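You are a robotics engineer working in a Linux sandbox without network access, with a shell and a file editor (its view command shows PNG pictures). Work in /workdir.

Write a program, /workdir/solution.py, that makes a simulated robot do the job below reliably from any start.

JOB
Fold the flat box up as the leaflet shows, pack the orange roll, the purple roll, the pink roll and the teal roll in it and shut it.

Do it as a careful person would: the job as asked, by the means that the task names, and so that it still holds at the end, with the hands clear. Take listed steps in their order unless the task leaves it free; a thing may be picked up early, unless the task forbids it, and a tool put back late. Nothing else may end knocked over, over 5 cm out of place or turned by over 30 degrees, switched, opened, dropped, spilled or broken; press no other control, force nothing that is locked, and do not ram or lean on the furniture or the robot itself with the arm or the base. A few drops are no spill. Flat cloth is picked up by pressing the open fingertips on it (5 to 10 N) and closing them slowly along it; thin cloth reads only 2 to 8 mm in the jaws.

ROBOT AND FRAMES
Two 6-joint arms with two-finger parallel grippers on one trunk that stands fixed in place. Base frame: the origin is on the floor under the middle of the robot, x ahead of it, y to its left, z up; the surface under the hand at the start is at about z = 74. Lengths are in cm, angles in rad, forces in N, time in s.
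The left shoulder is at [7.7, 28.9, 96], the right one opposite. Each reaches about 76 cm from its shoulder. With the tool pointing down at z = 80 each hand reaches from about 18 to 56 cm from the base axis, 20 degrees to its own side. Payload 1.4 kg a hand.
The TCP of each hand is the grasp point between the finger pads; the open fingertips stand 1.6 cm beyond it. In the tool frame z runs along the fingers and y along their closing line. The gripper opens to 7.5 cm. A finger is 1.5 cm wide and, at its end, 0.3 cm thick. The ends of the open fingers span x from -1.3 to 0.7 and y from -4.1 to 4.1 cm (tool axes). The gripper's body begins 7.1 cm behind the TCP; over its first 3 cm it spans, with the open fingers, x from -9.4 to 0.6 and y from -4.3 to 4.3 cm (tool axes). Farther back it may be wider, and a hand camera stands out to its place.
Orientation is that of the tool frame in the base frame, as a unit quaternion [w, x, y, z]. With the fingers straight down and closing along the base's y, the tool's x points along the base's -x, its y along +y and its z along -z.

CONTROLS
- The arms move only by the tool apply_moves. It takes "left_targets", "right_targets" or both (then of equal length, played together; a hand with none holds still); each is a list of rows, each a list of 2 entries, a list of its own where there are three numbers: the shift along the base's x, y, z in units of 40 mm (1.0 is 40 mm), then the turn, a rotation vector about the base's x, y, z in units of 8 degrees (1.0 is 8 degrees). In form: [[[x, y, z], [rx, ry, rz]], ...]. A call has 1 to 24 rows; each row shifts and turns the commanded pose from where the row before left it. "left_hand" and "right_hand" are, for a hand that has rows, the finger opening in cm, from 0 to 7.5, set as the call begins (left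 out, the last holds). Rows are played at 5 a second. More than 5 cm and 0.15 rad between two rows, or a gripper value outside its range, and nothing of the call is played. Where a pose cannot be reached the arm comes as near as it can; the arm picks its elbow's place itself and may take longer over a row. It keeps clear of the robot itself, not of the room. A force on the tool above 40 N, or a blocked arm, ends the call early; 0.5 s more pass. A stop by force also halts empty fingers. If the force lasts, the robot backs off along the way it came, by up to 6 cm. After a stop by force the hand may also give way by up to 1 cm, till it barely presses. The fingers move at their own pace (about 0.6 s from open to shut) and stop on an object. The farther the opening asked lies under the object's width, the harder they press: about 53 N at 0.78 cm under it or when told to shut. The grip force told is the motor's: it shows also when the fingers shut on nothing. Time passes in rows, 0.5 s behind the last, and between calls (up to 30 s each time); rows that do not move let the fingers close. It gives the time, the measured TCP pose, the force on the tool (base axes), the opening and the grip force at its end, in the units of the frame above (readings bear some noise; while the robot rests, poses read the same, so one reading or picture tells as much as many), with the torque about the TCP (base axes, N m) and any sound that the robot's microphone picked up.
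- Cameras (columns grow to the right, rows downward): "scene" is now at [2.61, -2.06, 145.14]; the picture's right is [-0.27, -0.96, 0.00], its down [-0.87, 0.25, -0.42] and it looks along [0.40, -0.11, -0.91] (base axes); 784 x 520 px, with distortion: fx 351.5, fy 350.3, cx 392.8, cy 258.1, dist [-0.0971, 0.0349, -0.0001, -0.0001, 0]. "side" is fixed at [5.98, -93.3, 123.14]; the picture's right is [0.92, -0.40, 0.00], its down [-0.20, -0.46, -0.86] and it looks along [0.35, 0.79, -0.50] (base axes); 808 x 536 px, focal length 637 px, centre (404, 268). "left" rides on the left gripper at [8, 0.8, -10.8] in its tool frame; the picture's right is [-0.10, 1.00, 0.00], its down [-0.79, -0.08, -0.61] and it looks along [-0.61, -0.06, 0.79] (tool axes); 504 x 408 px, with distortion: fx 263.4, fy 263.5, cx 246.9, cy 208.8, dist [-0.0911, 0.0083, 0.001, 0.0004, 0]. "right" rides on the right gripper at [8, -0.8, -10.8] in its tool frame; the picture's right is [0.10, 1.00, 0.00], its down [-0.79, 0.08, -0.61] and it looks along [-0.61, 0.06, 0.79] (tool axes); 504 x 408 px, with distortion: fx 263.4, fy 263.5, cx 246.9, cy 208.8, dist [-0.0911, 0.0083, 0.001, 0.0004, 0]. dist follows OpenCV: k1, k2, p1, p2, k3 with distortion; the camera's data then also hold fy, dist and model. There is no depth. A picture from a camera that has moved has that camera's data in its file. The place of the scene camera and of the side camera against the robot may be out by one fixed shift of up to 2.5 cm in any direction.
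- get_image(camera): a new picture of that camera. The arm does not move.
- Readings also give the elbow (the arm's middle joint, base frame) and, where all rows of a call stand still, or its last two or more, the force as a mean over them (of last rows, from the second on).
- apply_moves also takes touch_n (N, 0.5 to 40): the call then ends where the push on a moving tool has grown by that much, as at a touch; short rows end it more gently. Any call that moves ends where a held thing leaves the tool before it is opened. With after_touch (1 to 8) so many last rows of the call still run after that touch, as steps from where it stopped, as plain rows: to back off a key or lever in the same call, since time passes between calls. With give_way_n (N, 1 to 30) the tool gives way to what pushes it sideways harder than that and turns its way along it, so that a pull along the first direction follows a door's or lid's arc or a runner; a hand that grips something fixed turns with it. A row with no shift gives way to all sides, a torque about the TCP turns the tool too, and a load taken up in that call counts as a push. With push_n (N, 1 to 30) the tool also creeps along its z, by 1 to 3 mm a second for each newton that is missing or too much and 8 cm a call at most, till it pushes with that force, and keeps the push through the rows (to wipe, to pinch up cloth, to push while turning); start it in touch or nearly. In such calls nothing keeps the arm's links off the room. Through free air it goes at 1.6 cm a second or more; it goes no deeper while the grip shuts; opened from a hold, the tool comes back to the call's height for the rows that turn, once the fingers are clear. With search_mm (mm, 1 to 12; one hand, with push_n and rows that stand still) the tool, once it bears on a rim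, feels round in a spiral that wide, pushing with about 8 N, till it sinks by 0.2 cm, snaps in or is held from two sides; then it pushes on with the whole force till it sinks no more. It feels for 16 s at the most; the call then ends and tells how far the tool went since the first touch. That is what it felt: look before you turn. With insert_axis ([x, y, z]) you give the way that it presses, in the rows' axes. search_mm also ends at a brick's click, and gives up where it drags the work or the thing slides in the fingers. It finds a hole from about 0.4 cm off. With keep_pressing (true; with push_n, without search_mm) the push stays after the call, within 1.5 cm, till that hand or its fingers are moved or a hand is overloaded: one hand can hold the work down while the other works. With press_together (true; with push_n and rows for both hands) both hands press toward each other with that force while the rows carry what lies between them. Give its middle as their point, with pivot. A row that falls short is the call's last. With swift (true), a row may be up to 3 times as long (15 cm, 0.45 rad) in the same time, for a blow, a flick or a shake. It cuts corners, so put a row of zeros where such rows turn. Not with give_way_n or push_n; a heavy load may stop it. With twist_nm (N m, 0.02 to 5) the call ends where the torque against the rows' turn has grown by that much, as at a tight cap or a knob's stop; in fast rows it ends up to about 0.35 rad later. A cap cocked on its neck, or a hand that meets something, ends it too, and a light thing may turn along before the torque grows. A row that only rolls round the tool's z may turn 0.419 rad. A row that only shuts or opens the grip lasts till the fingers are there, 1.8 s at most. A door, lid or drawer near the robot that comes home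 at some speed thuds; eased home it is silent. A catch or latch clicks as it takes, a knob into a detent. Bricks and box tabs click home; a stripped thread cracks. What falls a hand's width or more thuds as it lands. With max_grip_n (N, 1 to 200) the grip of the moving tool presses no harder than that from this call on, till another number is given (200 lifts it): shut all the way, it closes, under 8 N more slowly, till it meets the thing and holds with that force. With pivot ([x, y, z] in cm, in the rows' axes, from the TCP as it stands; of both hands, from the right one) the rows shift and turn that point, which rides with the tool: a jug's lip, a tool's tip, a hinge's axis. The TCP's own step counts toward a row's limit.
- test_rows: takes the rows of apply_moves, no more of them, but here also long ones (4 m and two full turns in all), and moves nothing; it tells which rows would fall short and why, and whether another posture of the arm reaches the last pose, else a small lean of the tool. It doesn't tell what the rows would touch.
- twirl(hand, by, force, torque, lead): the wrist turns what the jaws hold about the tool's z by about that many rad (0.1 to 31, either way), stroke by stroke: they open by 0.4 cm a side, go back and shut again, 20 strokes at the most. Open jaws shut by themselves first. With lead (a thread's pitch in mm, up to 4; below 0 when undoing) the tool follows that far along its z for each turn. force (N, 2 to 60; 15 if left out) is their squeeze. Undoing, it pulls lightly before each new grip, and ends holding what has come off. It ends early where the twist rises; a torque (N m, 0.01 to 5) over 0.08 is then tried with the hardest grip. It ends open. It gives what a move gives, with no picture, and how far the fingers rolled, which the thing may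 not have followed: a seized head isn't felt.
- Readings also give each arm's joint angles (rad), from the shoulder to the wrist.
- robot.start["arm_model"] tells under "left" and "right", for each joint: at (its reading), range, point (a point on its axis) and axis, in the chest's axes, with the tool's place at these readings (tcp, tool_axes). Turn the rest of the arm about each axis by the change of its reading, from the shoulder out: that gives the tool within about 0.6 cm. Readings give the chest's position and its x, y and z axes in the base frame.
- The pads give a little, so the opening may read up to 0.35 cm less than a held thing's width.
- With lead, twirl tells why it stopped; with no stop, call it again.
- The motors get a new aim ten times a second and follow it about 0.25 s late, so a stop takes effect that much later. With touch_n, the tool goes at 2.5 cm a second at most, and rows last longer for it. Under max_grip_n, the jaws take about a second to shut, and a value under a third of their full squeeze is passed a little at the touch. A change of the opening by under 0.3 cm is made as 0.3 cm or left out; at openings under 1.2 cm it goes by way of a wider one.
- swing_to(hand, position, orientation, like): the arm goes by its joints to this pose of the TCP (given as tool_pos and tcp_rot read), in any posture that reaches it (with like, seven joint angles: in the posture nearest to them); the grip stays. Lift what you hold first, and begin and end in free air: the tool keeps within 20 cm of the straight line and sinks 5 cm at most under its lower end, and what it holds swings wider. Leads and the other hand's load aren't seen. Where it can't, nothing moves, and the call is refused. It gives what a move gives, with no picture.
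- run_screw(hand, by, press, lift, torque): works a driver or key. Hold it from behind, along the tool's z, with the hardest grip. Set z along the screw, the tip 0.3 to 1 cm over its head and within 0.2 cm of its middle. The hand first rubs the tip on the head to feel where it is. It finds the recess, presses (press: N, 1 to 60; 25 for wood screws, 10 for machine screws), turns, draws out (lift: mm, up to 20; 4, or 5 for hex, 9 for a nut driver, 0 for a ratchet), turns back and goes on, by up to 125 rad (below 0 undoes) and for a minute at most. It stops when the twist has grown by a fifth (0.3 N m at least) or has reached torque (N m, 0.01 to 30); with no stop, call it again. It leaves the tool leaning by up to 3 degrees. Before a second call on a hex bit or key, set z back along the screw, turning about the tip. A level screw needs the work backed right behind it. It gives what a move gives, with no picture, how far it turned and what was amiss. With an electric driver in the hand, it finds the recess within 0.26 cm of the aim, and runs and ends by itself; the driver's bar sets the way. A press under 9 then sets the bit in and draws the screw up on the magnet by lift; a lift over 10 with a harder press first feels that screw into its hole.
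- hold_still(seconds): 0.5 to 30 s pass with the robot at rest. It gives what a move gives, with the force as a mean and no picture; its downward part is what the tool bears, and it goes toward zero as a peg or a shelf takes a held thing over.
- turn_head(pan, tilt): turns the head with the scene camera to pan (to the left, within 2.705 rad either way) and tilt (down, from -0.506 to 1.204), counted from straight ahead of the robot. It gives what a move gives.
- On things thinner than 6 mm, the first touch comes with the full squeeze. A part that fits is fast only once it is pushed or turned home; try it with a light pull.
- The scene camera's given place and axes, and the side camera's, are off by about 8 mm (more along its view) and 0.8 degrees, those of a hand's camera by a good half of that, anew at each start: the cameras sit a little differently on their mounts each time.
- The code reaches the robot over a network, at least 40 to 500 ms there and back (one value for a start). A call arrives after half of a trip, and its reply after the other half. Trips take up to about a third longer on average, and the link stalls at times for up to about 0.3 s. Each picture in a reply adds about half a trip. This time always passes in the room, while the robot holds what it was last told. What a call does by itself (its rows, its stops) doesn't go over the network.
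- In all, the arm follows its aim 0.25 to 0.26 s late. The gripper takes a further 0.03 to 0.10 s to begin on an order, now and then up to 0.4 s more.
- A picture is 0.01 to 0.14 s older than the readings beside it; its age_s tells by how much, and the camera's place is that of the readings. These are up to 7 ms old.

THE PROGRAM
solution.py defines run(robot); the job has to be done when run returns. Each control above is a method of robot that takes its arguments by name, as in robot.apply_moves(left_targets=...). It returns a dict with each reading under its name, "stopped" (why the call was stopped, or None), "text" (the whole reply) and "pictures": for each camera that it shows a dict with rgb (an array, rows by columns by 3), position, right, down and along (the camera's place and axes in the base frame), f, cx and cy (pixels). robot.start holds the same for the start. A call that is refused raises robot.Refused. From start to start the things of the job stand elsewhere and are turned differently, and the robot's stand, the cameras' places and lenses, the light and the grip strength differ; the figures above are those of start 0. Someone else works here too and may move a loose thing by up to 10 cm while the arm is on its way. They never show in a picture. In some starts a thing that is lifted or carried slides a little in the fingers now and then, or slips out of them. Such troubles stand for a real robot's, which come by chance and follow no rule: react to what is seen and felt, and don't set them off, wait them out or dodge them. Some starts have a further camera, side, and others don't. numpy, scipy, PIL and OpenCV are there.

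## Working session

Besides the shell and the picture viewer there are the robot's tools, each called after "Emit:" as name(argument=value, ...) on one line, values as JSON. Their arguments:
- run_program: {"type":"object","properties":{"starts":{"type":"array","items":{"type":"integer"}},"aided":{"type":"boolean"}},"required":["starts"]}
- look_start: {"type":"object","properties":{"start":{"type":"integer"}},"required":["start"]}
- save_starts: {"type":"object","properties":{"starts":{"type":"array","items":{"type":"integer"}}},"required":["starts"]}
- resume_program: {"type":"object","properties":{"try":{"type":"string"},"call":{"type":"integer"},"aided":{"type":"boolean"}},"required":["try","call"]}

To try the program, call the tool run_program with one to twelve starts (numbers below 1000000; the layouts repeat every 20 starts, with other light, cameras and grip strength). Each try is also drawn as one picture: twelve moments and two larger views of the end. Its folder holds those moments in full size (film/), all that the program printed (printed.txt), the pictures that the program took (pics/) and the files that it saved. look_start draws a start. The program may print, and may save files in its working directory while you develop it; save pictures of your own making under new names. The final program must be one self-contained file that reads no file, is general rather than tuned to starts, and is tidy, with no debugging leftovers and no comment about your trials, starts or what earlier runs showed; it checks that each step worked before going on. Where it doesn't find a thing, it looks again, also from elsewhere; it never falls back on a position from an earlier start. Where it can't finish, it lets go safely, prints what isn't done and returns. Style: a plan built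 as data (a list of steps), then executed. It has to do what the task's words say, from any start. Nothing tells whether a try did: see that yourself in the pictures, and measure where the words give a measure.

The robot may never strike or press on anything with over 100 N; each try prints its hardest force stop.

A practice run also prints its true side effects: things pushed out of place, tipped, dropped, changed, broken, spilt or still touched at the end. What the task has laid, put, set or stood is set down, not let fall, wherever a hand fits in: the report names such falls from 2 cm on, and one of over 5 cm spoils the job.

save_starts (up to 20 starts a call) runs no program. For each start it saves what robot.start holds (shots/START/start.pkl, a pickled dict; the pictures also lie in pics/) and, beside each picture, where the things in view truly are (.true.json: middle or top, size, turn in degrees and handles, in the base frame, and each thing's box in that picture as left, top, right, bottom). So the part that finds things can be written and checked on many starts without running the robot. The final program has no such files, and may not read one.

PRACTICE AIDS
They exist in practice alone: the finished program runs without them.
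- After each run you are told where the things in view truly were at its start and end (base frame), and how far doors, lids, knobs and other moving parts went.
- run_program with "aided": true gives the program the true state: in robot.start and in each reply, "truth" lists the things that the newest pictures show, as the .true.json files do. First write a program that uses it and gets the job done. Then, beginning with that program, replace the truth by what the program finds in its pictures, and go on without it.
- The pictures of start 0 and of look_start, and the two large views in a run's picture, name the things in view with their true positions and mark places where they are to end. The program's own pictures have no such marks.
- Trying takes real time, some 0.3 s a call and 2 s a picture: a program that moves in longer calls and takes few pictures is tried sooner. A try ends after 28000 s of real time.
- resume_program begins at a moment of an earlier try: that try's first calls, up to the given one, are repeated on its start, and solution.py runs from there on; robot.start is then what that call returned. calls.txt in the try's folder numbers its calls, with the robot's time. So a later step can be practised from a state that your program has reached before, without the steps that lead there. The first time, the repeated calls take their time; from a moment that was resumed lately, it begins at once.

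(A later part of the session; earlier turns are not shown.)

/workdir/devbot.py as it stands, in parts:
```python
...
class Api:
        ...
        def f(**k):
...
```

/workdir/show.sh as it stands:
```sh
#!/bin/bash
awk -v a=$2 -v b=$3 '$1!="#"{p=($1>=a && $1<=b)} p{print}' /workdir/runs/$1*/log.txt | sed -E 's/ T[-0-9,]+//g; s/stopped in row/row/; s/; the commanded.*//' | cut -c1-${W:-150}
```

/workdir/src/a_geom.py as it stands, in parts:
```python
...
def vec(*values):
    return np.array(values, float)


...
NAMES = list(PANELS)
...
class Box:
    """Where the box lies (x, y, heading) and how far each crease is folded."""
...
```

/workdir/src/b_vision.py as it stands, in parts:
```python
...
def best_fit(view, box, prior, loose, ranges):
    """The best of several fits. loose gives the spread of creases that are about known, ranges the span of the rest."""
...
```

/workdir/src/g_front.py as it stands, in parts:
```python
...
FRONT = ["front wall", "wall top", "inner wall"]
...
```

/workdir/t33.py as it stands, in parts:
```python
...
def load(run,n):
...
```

```bash
cd /workdir && for s in 11 4 12; do echo "-- $s"; n=$(grep -n "^# raise" runs/109_start$s/log.txt | head -1 | cut -d: -f1); tail -n +$n runs/109_start$s/log.txt | grep -E "take_edge|bend|raise_front|# raise" | head -21 | sed -E 's/:[0-9]+ / /' | cut -c1-130; done
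```

```text
-- 11
# raise left 3 -30 1 15 1.2
691 take_edge L6 e-0.6,0.3,-0.4 r1,1,0 F-5,0,2 T-1,4,-1 o3.1g0 | 
697 take_edge L6 e1.0,-1.2,0.6 r-2,-2,0 F3,-2,-3 T-19,22,11 o0.2g53 | fw7 wt40 iw15 B34.1,-23.1,-25.0
698 take_edge L5 e1.0,-0.7,-0.1 r-1,-2,1 F3,-2,-5 T-14,-4,14 o0.2g53 | fw12 wt38 iw14
699 take_edge L5 e0.9,-0.2,-0.7 r0,-2,1 F3,-2,-7 T-8,-26,11 o0.2g53 | fw15 iw13
700 bend L3 e0.9,0.0,-0.7 r0,-2,1 F2,4,-4 T2,-21,15 o0.2g53 | fw16
701 bend L4 e0.6,-0.2,-0.4 r-1,-1,0 F-2,6,-1 T0,27,15 o0.2g53 | fw27 wt37 iw9
702 bend L4 e0.7,-0.2,-0.1 r-1,-2,0 F-2,7,1 T-2,45,6 o0.2g53 | fw32 wt39
703 bend L4 e0.7,-0.2,0.0 r-2,-1,0 F-3,7,1 T-3,39,12 o0.2g53 | fw35 wt42 iw11
704 bend L4 e1.0,-0.2,0.3 r-1,-2,0 F-3,9,2 T0,39,16 o0.2g53 | fw40 wt44 iw12
705 bend L4 e1.2,-0.4,0.6 r-2,-3,0 F-1,8,4 T-1,41,16 o0.2g53 | fw43 wt47 iw13
706 bend L3 e1.3,-0.3,0.5 r-1,-3,0 F1,7,5 T4,35,12 o0.2g53 | fw41 wt49 iw14
707 bend L8 e1.3,-0.5,0.4 r0,-3,1 F6,-3,-5 T9,-29,29 o0.2g53 | fw39 wt28 iw8
708 bend L5 e0.3,-0.8,-0.4 r-2,-1,0 F-4,4,-6 T1,15,22 o0.2g53 | fw57 wt20 iw4 B34.0,-23.0,-24.0
709 bend L5 e0.3,-0.8,-0.9 r-2,-1,0 F-5,5,-8 T2,18,23 o0.2g53 | fs81 ffe85 fw69 wt18 iw3
710 bend L5 e0.8,-0.8,-0.9 r-3,-1,0 F-3,7,-6 T3,36,13 o0.2g53 | ffe87 fw78 wt16
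711 bend L11 e0.8,-0.3,-0.3 r0,-2,1 F6,-3,-3 T5,26,15 o0.2g53 | ffe83 fw40 wt23 iw6
712 raise_front L4 e0.6,-0.3,-0.5 r0,-1,1 F0,-1,0 T2,-2,2 o4.0g0 | fw38
713 raise_front L5 e0.5,-0.3,0.2 r0,-2,0 F-1,1,-2 T0,-2,3 o4.0g0 | 
-- 4
# raise left -3 -20 1 30 1.2
694 take_edge L6 e0.1,0.0,0.1 r0,0,1 F1,0,1 T3,6,-7 o3.1g0 | 
699 take_edge L6 e0.5,-1.0,0.4 r-2,-1,0 F0,0,-3 T-15,-20,-12 o0.2g60 | fw5 wt34 iw23 B38.4,-15.1,-12.0
700 take_edge L5 e0.5,-0.6,-0.2 r-1,-1,0 F1,0,-5 T-13,-26,-9 o0.2g60 | fw11 wt32 iw21
701 take_edge L5 e0.4,0.1,-0.6 r1,-1,0 F1,0,-4 T-12,-20,-12 o0.2g60 | fw13 bw1 B38.4,-15.1,-12.0,0.2
702 bend L3 e0.4,0.1,-0.6 r1,-1,0 F0,5,-4 T3,-38,-4 o0.2g60 | fw15 iw18
703 bend L5 e0.1,0.0,-0.2 r0,0,-1 F-4,8,0 T2,-31,-6 o0.2g60 | fw30 wt31 iw15 bw0 B38.4,-15.1,-11.0
704 bend L5 e0.1,0.1,0.1 r0,0,-1 F-4,8,2 T3,-33,-6 o0.2g60 | fw34 wt35 iw18
705 bend L5 e0.2,0.3,0.4 r1,0,-1 F-4,10,4 T5,-27,-16 o0.2g60 | fw38 wt39 iw21
706 bend L5 e0.3,0.4,0.6 r1,0,-1 F-3,11,4 T5,-9,-20 o0.2g60 | wt46 iw25
707 bend L5 e0.4,0.8,0.2 r2,0,-1 F-3,11,5 T14,-13,-26 o0.2g60 | fw28 wt69
708 bend L3 e0.4,0.6,0.2 r2,0,-1 F-2,10,5 T15,1,-18 o0.2g60 | wt71 iw23
709 bend L11 e0.5,-0.2,0.2 r0,-1,0 F3,-3,-4 T7,-19,10 o0.2g60 | fw32 wt34 iw10 B38.3,-15.1,-11.0,0.2
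710 bend L5 e-0.1,0.0,0.6 r0,0,0 F-5,7,-2 T1,-19,-10 o0.2g60 | fw40 wt32 iw7 bw4 B38.3,-15.1,-11.0,0.7
711 bend L5 e0.0,-0.1,0.6 r0,0,-1 F-4,7,-3 T9,7,-14 o0.2g59 | fs84 fw54 wt28 iw5
712 bend L5 e0.0,-0.2,0.4 r0,0,-1 F-5,9,-2 T12,0,-17 o0.2g60 | ffe86 fw69 wt23 iw3
713 bend L9 e0.4,-0.3,-0.4 r1,-1,0 F3,-3,-3 T10,-39,11 o0.2g60 | ffe82 fw40 wt30 iw9 bw0 B38.2,-15.1,-11.0
714 raise_front L4 e0.1,-0.4,-0.1 r0,0,0 F3,-2,0 T7,5,5 o4.0g0 | fw33
715 raise_front L5 e0.2,-0.5,0.0 r0,0,0 F-1,-1,-1 T-1,-5,8 o4.0g0 | 
845 take_edge R5 e-0.5,0.2,-0.5 r0,-1,-1 F0,0,1 T-1,5,-6 o3.6g0 | 
851 take_edge R3 e-1.4,-0.2,0.7 r-1,2,0 F4,1,9 T-6,34,6 o0.2g60 | fwg64 B35.8,-15.4,-11.0
-- 12
# raise left 0 -30 1 25 1.2
627 take_edge L6 e-0.1,0.2,-0.1 r1,0,0 F-2,2,1 T1,3,-10 o3.2g0 | 
635 take_edge L5 e0.8,-0.9,0.8 r-2,-1,0 F1,0,-1 T-20,12,-17 o0.2g57 | fw1 wt41 iw20 B35.7,-20.3,-15.0
636 take_edge L5 e0.7,-0.5,0.3 r-1,-1,0 F1,0,-4 T-13,-7,-12 o0.2g57 | fw8 wt38 iw18
637 take_edge L5 e0.7,0.2,-0.3 r0,-1,0 F1,0,-4 T-7,-26,-15 o0.2g57 | fw11 iw17
638 bend L3 e0.7,0.3,-0.3 r1,-1,1 F0,6,-3 T3,-33,-7 o0.2g57 |  B35.6,-20.2,-14.0
639 bend L4 e0.4,0.2,-0.1 r1,-1,0 F-3,8,0 T-1,-31,4 o0.2g57 | fw18 wt42
640 bend L4 e0.4,0.2,0.0 r1,-1,-1 F-4,8,2 T-3,-37,-2 o0.2g58 | wt49 iw18
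641 bend L4 e0.3,0.4,0.0 r2,-1,-1 F-4,10,1 T10,-46,-15 o0.2g57 | fw19 wt59 B35.6,-20.3,-15.0
642 bend L4 e0.2,0.2,0.1 r2,-1,-1 F-4,9,1 T8,-29,-28 o0.2g57 | wt69
643 bend L4 e0.3,0.4,0.1 r2,-1,-1 F-3,11,3 T11,-15,-22 o0.2g57 | fw17 wt81 B35.6,-20.3,-14.0
644 bend L3 e0.2,0.3,0.1 r2,0,-1 F-4,11,3 T10,-9,-25 o0.2g57 | 
645 bend L10 e0.7,0.1,0.3 r1,-1,0 F4,-2,-4 T11,-3,-1 o0.2g57 | fw16 wt50 iw9 bw1 B35.6,-20.2,-14.0,0.2
646 bend L5 e0.1,0.6,0.7 r1,0,0 F-4,7,-1 T7,9,-2 o0.2g57 | fw20 bw5 B35.6,-20.3,-14.0,0.8
647 bend L5 e0.0,0.7,0.8 r2,0,0 F-6,9,-1 T13,-6,-5 o0.2g57 | fw30 iw7
648 bend L5 e0.1,0.4,0.9 r1,0,-1 F-5,10,-1 T12,2,-6 o0.2g57 | fs84 ffe82 fw52 wt40 iw4
649 bend L10 e0.7,0.1,-0.2 r1,-1,0 F4,-3,-2 T10,-9,6 o0.2g57 | ffe81 fw27 iw8 bw0 B35.5,-20.2,-14.0
650 raise_front L4 e0.3,-0.3,-0.2 r0,0,0 F4,-2,-2 T3,-2,-3 o4.0g0 | fw23
651 raise_front L5 e0.1,-0.3,-0.2 r0,0,0 F-1,0,-2 T-2,-4,7 o4.0g0 | 
789 take_edge R6 e-0.4,0.0,-0.4 r0,2,1 F-1,1,1 T-3,4,-2 o3.4g0 | 
798 take_edge R5 e-0.1,0.0,-0.5 r1,0,0 F0,0,0 T7,14,-4 o1.4g8 | fwg34 B34.7,-19.6,-15.0
```

```bash
cd /workdir && for s in 8 9; do echo "-- $s"; n=$(grep -n "^# roll " runs/109_start$s/log.txt | head -1 | cut -d: -f1); tail -n +$n runs/109_start$s/log.txt | awk '/rolled|FAILED/{exit} {print}' | grep -E " go:|roll_front|^# \[|# roll|HEARD" | sed -E 's/ go:[0-9]+ L[0-9]+//; s/ T[-0-9,]+//; s/^# \[ *([0-9]+)\. +([0-9.]+) +(-?[0-9]+)\. +([0-9.]+) [^]]*\]/@\1,\3,\4/' | tr '\n' ' ' | sed 's/@/\n/g' | cut -c1-110; done
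```

```text
-- 8
# roll left -1.5 -30 1 782 roll_front:1574 L7 e-0.4,0.2,0.2 r0,1,0 F-7,1,2 o7.4g0 |  
47,-49,7.4 0 0 787 e-0.4,-0.6,-0.6 r0,0,-1 F5,3,-2 o7.4g1 | fw39 
66,-54,7.4 0 0 788 e-0.6,-0.4,-1.6 r2,1,0 F1,4,0 o7.5g2 | fw41 
85,-58,7.4 0 0 789 e-0.6,0.0,-2.3 r3,2,1 F0,6,1 o7.5g2 | fw38 
88,-66,6.6 0 0 790 e-0.9,0.1,-2.1 r2,3,1 F-3,7,1 o6.6g2 |  
89,-66,5.8 0 0 791 e-1.1,0.0,-2.1 r1,4,1 F-6,6,2 o5.8g2 |  B39.5,-23.7,-37.0 
90,-66,5. 0 0 792 e-1.3,-0.1,-2.1 r1,4,0 F-8,6,2 o5.0g1 |  
90,-64,4.3 0 0 793 e-1.1,0.0,-1.8 r0,3,0 F-2,5,-2 o4.4g2 | fw33 iw5 
90,-52,3.7 0 0 794 e-1.3,0.0,-2.0 r-3,3,0 F1,0,0 o3.6g1 | fw37 wt44 iw4 797 e-1.1,0.1,-1.9 r-1,3,0 F0,3,-5 o3.
89,-38,3.5 0 0 798 e-1.2,-0.1,-1.8 r-1,4,0 F-2,2,-4 o3.6g1 | fw48 
88,-26,3.4 0 0 799 e-1.2,0.0,-1.8 r-1,3,0 F-2,1,-3 o3.6g1 | fs84 fw56 
88,-16,3.2 0 0 800 e-1.2,1.1,-1.5 r1,3,1 F-7,3,-1 o3.3g1 | fw54 
88,-5,3. 0 0 801 e-1.2,1.6,-1.0 r1,3,1 F-9,3,-1 o3.0g1 |  
89,0,2.9 0 0.0 802 e-1.0,1.6,-0.7 r1,3,1 F-9,5,0 o3.0g1 | fw58 wt45 
89,0,2.5 0 -1.4 803 e-0.2,1.2,-0.2 r1,1,1 F4,0,-1 o2.5g2 | fw60 
89,0,2.1 0 -1.8 804 e0.0,1.1,-0.1 r1,1,1 F6,0,-2 o2.1g1 | ffe84 nfe87 fw63 
89,0,1.7 0 -2.0 805 e0.0,1.0,0.1 r1,1,1 F5,1,-2 o1.5g2 | ns85 nfe86 fw67 wt42 iw3 
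89,0,1.35 0 -1.7 806 e0.0,0.8,0.1 r1,1,1 F4,0,-3 o1.3g2 | fs83 wt40 iw2 
90,0,1. 0 4 807 e0.2,-0.1,0.5 r-2,0,0 F8,0,4 o0.2g23 | ffe89 nfe89 fw88 wt6 iw-2 
90,4,1.13 0 4 808 e-0.5,-0.1,0.1 r-2,1,0 F-1,2,7 o0.2g23 | ffe92 nfe92 fw91 
90,8,1.27 0 4 809 e-0.6,-0.2,0.0 r-3,2,1 F-4,2,6 o0.3g25 | fs82 ns83 ffe121 nfe130 fw93 wt8 
90,12,1.4 0 4 810 e-0.1,-0.7,0.4 r-3,1,1 F5,-1,7 o0.3g25 | fs74 ns78 ffe131 nfe146 fw98 811 roll_front:1617 L4
-- 9
# roll left -1.5 -10 1 695 roll_front:1574 L7 e-0.2,0.3,0.0 r0,0,0 F-3,2,2 o7.4g0 |  
47,-49,7.4 0 0 697 e0.1,0.3,-0.7 r2,0,0 F4,3,-3 o7.4g2 | fw29 
66,-54,7.4 0 0 698 e-0.1,0.2,-0.8 r3,0,1 F0,5,0 o7.5g2 | fw41 
85,-58,7.4 0 0 699 e-0.1,0.4,-1.2 r3,0,1 F0,6,1 o7.5g3 | fw46 
85,-58,7.4 0.4 0 700 e-0.1,0.3,-1.1 r3,0,1 F0,6,0 o7.5g3 | fw52 
88,-66,6.6 0.4 0 701 e-0.1,-0.1,-0.4 r2,0,0 F1,6,1 o6.6g2 | fs82 ffe85 fw68 
89,-66,5.8 0.4 0 702 e-0.2,-0.3,-0.3 r1,0,0 F-1,4,2 o5.8g2 | fw72 
90,-66,5. 0.4 0 703 e-0.2,-0.4,-0.2 r1,-1,0 F-1,4,2 o5.0g1 | ffe86 fw75 
90,-64,4.3 0.4 0 704 e-0.2,-0.3,-0.3 r0,0,-1 F-1,4,-4 o4.3g1 | fw77 
90,-52,3.7 0.4 0 705 e-0.2,-0.6,0.0 r-1,-1,-1 F-1,3,-2 o3.6g1 | ffe91 fw85 wt58 
89,-38,3.5 0.4 0 706 e-0.2,-0.9,0.3 r-1,0,-1 F-1,3,-2 o3.6g0 | ffe99 nfe95 fw90 wt65 iw2 
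88,-26,3.4 0.4 0 707 e-0.3,-0.8,0.6 r-1,0,-1 F-5,4,2 o3.4g0 | fs83 ns85 ffe102 nfe98 fw91 wt68 iw4 
88,-26,3.4 0.4 1.9 708 e-0.1,-0.8,0.6 r-1,-1,-1 F-2,3,3 o3.4g0 |  
88,-16,3.2 0.4 3.8 709 e-0.1,-0.7,0.2 r-1,0,-1 F-3,3,5 o3.4g1 | fs89 ns89 nfe100 wt86 iw8 
88,-5,3. 0.4 3.8 710 e-0.2,-0.6,0.9 r-1,0,-1 F-5,4,7 o3.0g0 | fs92 ns92 ffe100 nfe98 wt95 iw12 
88,-5,3. 0.4 6.3 711 e-0.1,-0.7,0.9 r-2,0,-1 F-2,3,9 o3.0g0 | iw13 
88,-5,3. 0.4 8.8 712 e0.0,-0.7,0.7 r-1,0,0 F-3,3,12 o3.0g0 | ffe98 nfe97 iw21 
88,-5,3. 0.4 11.0 713 e-0.2,-0.8,-1.5 r0,0,0 F2,-2,5 o3.0g1 | ffe94 nfe94 wt99 iw48 
89,0,2.9 0 0.0 714 e-0.6,-0.5,-1.0 r0,1,-1 F-5,3,-2 o2.7g3 | ffe92 nfe92 wt98 iw50 
89,0,2.5 0 -2.0 715 e-0.2,-0.6,-0.8 r0,0,0 F0,-1,0 o2.3g5 | ffe90 nfe91 fw90 iw55 718 e0.0,-0.6,-0.5 r-1,-1,0 
89,0,2.1 0 -2.0 719 e-0.1,-0.6,0.3 r-1,0,0 F1,0,0 o2.2g3 | fs88 ns88 fw87 wt81 iw69 722 e-0.4,-0.3,0.2 r0,1,0 
89,0,1.7 0 -1.7 723 e0.0,-0.6,0.3 r-1,0,0 F0,-1,0 o1.6g4 | fw88 wt87 iw74 726 e0.3,-0.7,0.3 r-1,-1,0 F4,-2,2 o
89,0,1.35 0 -1.0 727 e0.3,-0.9,0.3 r-2,-1,0 F5,-3,-1 o1.5g16 | wt85 iw78 
90,0,1. 0 4 728 e0.3,-1.0,0.4 r-2,-1,0 F3,-4,4 o1.4g19 | wt83 iw80 
90,4,1.13 0 4 729 e-0.4,-0.9,0.3 r-3,1,0 F-5,4,6 o1.4g19 | ffe91 fw90 wt80 iw83 
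90,8,1.27 0 4 730 e-0.4,-1.0,0.4 r-3,2,0 F-5,4,7 o1.5g22 | nfe91 wt79 iw84 
90,12,1.4 0 4 731 e-0.3,-1.0,0.6 r-3,1,0 F-3,4,7 o1.6g22 | ffe93 nfe93 732 roll_front:1617 L4 e-0.1,-1.0,-0.6 
```

```bash
cd /workdir && for s in 12 4 14; do echo "-- $s"; n=$(grep -n "^# roll " runs/109_start$s/log.txt | head -1 | cut -d: -f1); tail -n +$n runs/109_start$s/log.txt | awk '/rolled|FAILED/{exit} {print}' | grep -E " go:|^# \[|# roll|HEARD" | sed -E 's/[0-9]+ go:[0-9]+ L[0-9]+//; s/ T[-0-9,]+//; s/ r[-0-9,]+//; s/ (fs|ns|ffe|nfe)[0-9]+//g; s/^# \[ *([0-9]+)\. +([0-9.]+) +(-?[0-9]+)\. +([0-9.]+) [^]]*\]/@\3,\4/' | tr '\n' ' ' | sed 's/@/\n/g' | cut -c1-80 | tail -n +9; done; grep -E "press_home|STOP|KEY" runs/109_start9/log.txt | tail -22 | grep -B8 -A1 blocked | cut -c1-150 | head -24
```

```text
-- 12
-66,5. 0.9 0  e0.0,-0.4,0.6 F-1,6,2 o5.0g1 | 
-64,4.3 0.9 0  e0.2,-0.3,0.7 F-2,7,-1 o4.3g1 | 
-52,3.7 0.9 0  e0.5,-0.3,0.5 F-1,6,-1 o3.7g1 | 
-52,3.7 0.9 1.5  e0.5,-0.4,0.5 F0,5,1 o3.7g1 | 
-38,3.5 0.9 3.0  e0.4,-0.4,0.3 F0,4,2 o3.4g1 | wt60 iw11 
-26,3.4 0.9 3.0  e0.1,-0.4,0.1 F-3,5,4 o3.4g0 | wt70 iw16 
-16,3.2 0.9 3.0  e0.1,-0.3,0.4 F-4,5,6 o3.1g0 | wt74 iw18 
-16,3.2 0.9 4.2  e0.1,-0.4,0.3 F-4,5,6 o3.1g0 |  
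-5,3. 0.9 5.2  e0.0,-0.4,1.3 F-4,5,11 o3.1g0 | iw27 
-5,3. 0.9 7.7  e-0.1,-0.5,-0.8 F-1,2,6 o3.1g0 | wt98 iw39 
0,2.9 0 3.9  e-0.3,-0.4,-0.8 F-3,4,3 o2.9g2 | iw46 
0,2.5 0 2.2  e0.2,-0.6,-0.6 F3,-3,-1 o2.5g4 | iw51 
0,2.1 0 1.0  e0.1,-0.2,-0.4 F0,1,0 o1.9g3 | fw89 wt79 iw82  e0.3,-0.5,-0.3 F4,-4
0,1.7 0 0.5  e0.4,-0.6,-0.2 F5,-3,-2 o1.6g9 | fw90 wt79 iw85 
0,1.35 0 0.0  e0.5,-0.7,-0.2 F4,-4,0 o1.5g14 | wt75 iw92 
0,1. 0 4  e0.4,-0.5,-0.3 F3,-3,3 o0.9g32 | wt69 iw110 
4,1.13 0 4  e-0.3,-0.1,-0.5 F-5,7,3 o0.9g32 | wt71 
8,1.27 0 4  e-0.3,-0.1,-0.5 F-3,6,4 o1.1g26 | wt76 iw104 
12,1.4 0 4 # HEARD 683 click, click  e-0.2,-0.2,-0.5 F-1,3,4 o1.2g24 | fw91 wt80
-- 4
-66,5. 0.9 0  e0.3,0.2,-0.2 F-1,7,2 o5.0g2 | B38.0,-15.2,-9.0 
-64,4.3 0.9 0  e0.3,0.1,-0.1 F0,6,-2 o4.3g1 | 
-52,3.7 0.9 0  e0.4,0.1,0.1 F-2,6,-2 o3.8g1 | wt43 iw12 
-38,3.5 0.9 0  e0.6,0.2,0.1 F0,5,-2 o3.5g1 | wt58 iw17 
-26,3.4 0.9 0  e0.3,0.1,0.4 F-4,5,2 o3.5g0 | wt62 iw19 
-26,3.4 0.9 1.2  e0.3,0.1,0.4 F-3,6,3 o3.5g1 |  
-16,3.2 0.9 2.3  e0.4,0.2,0.6 F-3,5,6 o3.2g0 | wt64 iw25 
-16,3.2 0.9 4.1  e0.4,0.2,0.5 F-3,5,6 o3.2g0 |  
-5,3. 0.9 5.7  e0.5,0.3,1.5 F-3,7,12 o3.2g0 | iw32 
-5,3. 0.9 8.2  e0.6,0.2,1.4 F-2,5,14 o3.2g0 | wt62 iw43 
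-5,3. 0.9 10.7  e-0.1,0.1,-2.2 F2,0,3 o2.9g2 | fw88 wt94 iw54 
0,2.9 0 0.0  e-0.5,0.5,-1.5 F-5,6,-4 o3.0g5 | bw2 B37.9,-15.3,-9.0,0.3 
0,2.5 0 -2.0  e0.0,0.3,-1.0 F-2,1,0 o2.4g4 | iw62  e0.2,-0.2,-0.9 F5,-4,-5 o2.4g
0,2.1 0 -2.0  e0.3,-0.3,-0.8 F6,-3,0 o2.2g9 | wt90 iw70 bw3 
0,1.7 0 -2.0  e0.3,-0.2,-0.5 F5,-5,-4 o1.7g10 | wt79 iw88 B37.3,-15.4,-12.0,0.6 
0,1.35 0 -2.0  e0.4,-0.3,-0.5 F6,-5,-4 o1.4g13 | wt73 iw98 
0,1. 0 4  e-0.1,0.0,-1.2 F4,-3,-2 o0.9g37 | fw90 wt71 iw109 bw2 B37.3,-15.4,-12.
4,1.13 0 4  e-0.7,0.5,-1.3 F-6,7,1 o0.9g39 | wt73 iw107 B37.2,-15.4,-11.0,0.2 
8,1.27 0 4  e-0.7,0.4,-0.9 F-6,7,3 o1.0g24 | wt76 iw105 bw3 B37.3,-15.4,-12.0,0.
12,1.4 0 4 # HEARD 749 click, click  e-0.6,0.4,-0.5 F-4,8,4 o1.1g26 | wt79 iw101
-- 14
-66,5. 1.3 0  e-0.1,0.2,0.0 F-2,8,3 o5.0g2 | 
-64,4.3 1.3 0  e0.5,0.2,0.3 F-1,7,-1 o4.4g2 | wt38 
-52,3.7 1.3 0  e0.6,0.2,0.4 F-1,7,0 o3.7g1 | wt54 iw4 
-52,3.7 1.3 1.1  e0.6,0.2,0.3 F-1,7,0 o3.7g1 |  
-38,3.5 1.3 2.2  e0.5,0.0,0.4 F-1,6,2 o3.7g0 | wt67 iw9 
-38,3.5 1.3 3.5  e0.5,0.0,0.4 F-1,5,1 o3.7g0 |  
-26,3.4 1.3 4.7  e0.5,0.0,0.4 F-3,8,8 o3.4g0 | wt73 iw17 
-26,3.4 1.3 5.8  e0.5,0.0,0.3 F-2,6,8 o3.4g0 | wt75 
-16,3.2 1.3 6.8  e0.6,-0.1,0.7 F-4,6,10 o3.4g0 d6/0.17/0.09 | iw24 
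-16,3.2 1.3 8.9  e0.6,-0.2,0.1 F0,2,8 o3.4g1 d8/0.21/0.09 | wt80 iw34 
-5,3. 1.3 8.9  e-0.3,-0.2,-1.7 F-1,1,2 o3.0g6 | fw89 wt98 iw49  e0.1,-0.6,-1.3 F
0,2.9 0 0.0  e-0.5,0.1,-1.5 F-3,5,-3 o3.0g6 | fw88 
0,2.5 0 -2.0  e-0.1,0.0,-0.9 F0,0,0 o2.4g3 | wt77 iw82  e0.0,0.0,-0.8 F2,-1,-7 o
0,2.1 0 -2.0  e0.0,0.1,-0.9 F0,0,0 o2.0g3 | wt81 iw83  e0.2,-0.3,-0.7 F6,-5,-6 o
0,1.7 0 -2.0  e-0.1,0.0,-0.9 F0,0,1 o1.6g7 | fw89 wt74 iw94  e0.2,-0.3,-0.7 F5,-
0,1.35 0 -2.0  e-0.1,-0.1,-0.9 F0,0,1 o1.3g6 | wt70 iw103  e0.1,-0.3,-0.7 F4,-3,
0,1. 0 4  e0.2,-0.4,-0.6 F7,-5,0 o0.9g31 | iw110 
4,1.13 0 4  e-0.3,0.1,-1.0 F-3,6,3 o0.9g35 | fw91 wt72 iw108 
8,1.27 0 4  e-0.3,0.1,-1.0 F-4,6,3 o1.1g23 | wt77 iw103 
12,1.4 0 4 # HEARD 689 click, click  e-0.2,-0.1,-0.9 F-2,5,4 o1.3g24 | wt80 iw10
# STOP 723 stopped in row 2 (left hand): the held thing left the tool; the commanded pose is now the measured one
# STOP 816 stopped in row 2 (left hand): the held thing left the tool; the commanded pose is now the measured one
835 press_home:1646 R4 e-0.7,-0.5,-0.8 r0,-2,0 F0,0,1 T1,-3,3 o7.4g0 | 
842 press_home:1650 R2 e-0.6,-0.5,0.1 r0,0,0 F-1,0,13 T7,-27,-3 o7.4g0 | wt81 iw98
843 press_home:1650 R2 e-0.4,-0.4,0.3 r1,-1,0 F-1,-1,19 T15,-37,4 o7.4g0 | fs88 ns88 wt85 iw94
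844 press_home:1650 R2 e-0.4,-0.4,0.3 r1,-1,0 F-2,-1,25 T14,-44,0 o7.4g0 | wt90 iw89
845 press_home:1650 R2 e-0.6,-0.6,0.0 r0,0,0 F-3,-1,30 T28,-57,10 o7.4g0 d7/0.17/0.18 | wt92 iw87
846 press_home:1650 R2 e-0.6,-0.7,0.0 r-1,0,0 F-4,-2,34 T33,-75,-2 o7.4g0 d8/0.18/0.20 | fs90 ns90 wt95 iw86
# STOP 847 stopped in row 2 (right hand): the arm was blocked (hand on something outside); the commanded pose is now the 
847 press_home:1650 R2 e-0.7,-0.6,-0.2 r0,0,0 F-1,0,8 T11,-24,4 o7.4g0 d10/0.23/0.24 | 
```

```bash
cd /workdir && cat > t36.py <<'E'
from t33 import *
G=(89,89,89),(52,57,55),(52,57,33),(52,50,5),(52,32,4),(25,50,6),(35,25,5)
def job(a):
    run,n=a
    v,box,true=load(run,n); sc=[]; prior=np.diag(vec(1.5,1.5,.4,.005,.005,.03)**2); F=[]
    for g in G:
        b=Box(box.place,{**{k:true[k]*(true[k]>8) for k in NAMES[1:]},**dict(zip(FRONT,g))}); F.append(best_fit(v,b,prior,{},{}))
    sc=[f.score for f in F]; f=F[int(np.argmax(sc))]
    return f'{run[-7:]} {n} true '+' '.join('%.0f'%true[k] for k in FRONT)+' |'+' '.join('%.0f'%(s-max(sc)) for s in sc)+f' {G[int(np.argmax(sc))]} {f.agree}/{f.count}'
if __name__=='__main__':
    from multiprocessing import Pool
    J=[]
    for r in sorted(glob.glob('runs/109_*')):
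        step=0; last=None
        for l in open(r+'/log.txt'):
            if l.startswith('# =='): step=int(l.split()[2])
            if l[0].isdigit(): n=int(l.split()[0])
            if l.startswith('# look scene') and step in(11,12,13):
                t=pickle.load(open(f'{r}/look_{n+1:04d}.pkl','rb'))[3]; key=tuple(round(t[k]/4) for k in FRONT)
                if key!=last: J.append((r[5:],n+1))
                last=key
    print(*Pool(2).map(job,J),sep='\n')
E
time python3 t36.py
```

```text
start11 776 true 60 25 7 |-103 0 -6 -16 -9 -57 -75 (52, 57, 55) 290/382
start11 784 true 54 25 7 |-104 0 -7 -9 -5 -57 -74 (52, 57, 55) 288/380
start11 811 true 35 18 5 |-181 -132 -143 -109 -92 -32 0 (35, 25, 5) 260/409
start14 700 true 89 80 99 |0 -106 -111 -118 -114 -158 -180 (89, 89, 89) 272/273
_start2 760 true 47 57 37 |-94 -0 0 -33 -20 -88 -109 (52, 57, 33) 294/304
_start2 971 true 48 57 45 |-90 -1 0 -5 -28 -99 -115 (52, 57, 33) 295/329
_start2 1092 true 50 57 49 |-102 -3 -6 0 -31 -108 -126 (52, 50, 5) 303/318
_start2 1197 true 89 95 84 |0 -103 -114 -101 -121 -154 -180 (89, 89, 89) 283/286
_start4 1061 true 89 91 88 |0 -85 -91 -96 -85 -127 -148 (89, 89, 89) 220/259
_start6 1088 true 89 90 89 |0 -104 -110 -112 -119 -161 -176 (89, 89, 89) 313/315
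_start8 822 true 53 34 2 |-108 -48 -44 -34 0 -59 -72 (52, 32, 4) 271/316
_start9 855 true 89 94 85 |0 -114 -121 -139 -133 -176 -198 (89, 89, 89) 300/383
real	1m14.777s
user	2m1.002s
sys	0m23.785s
```

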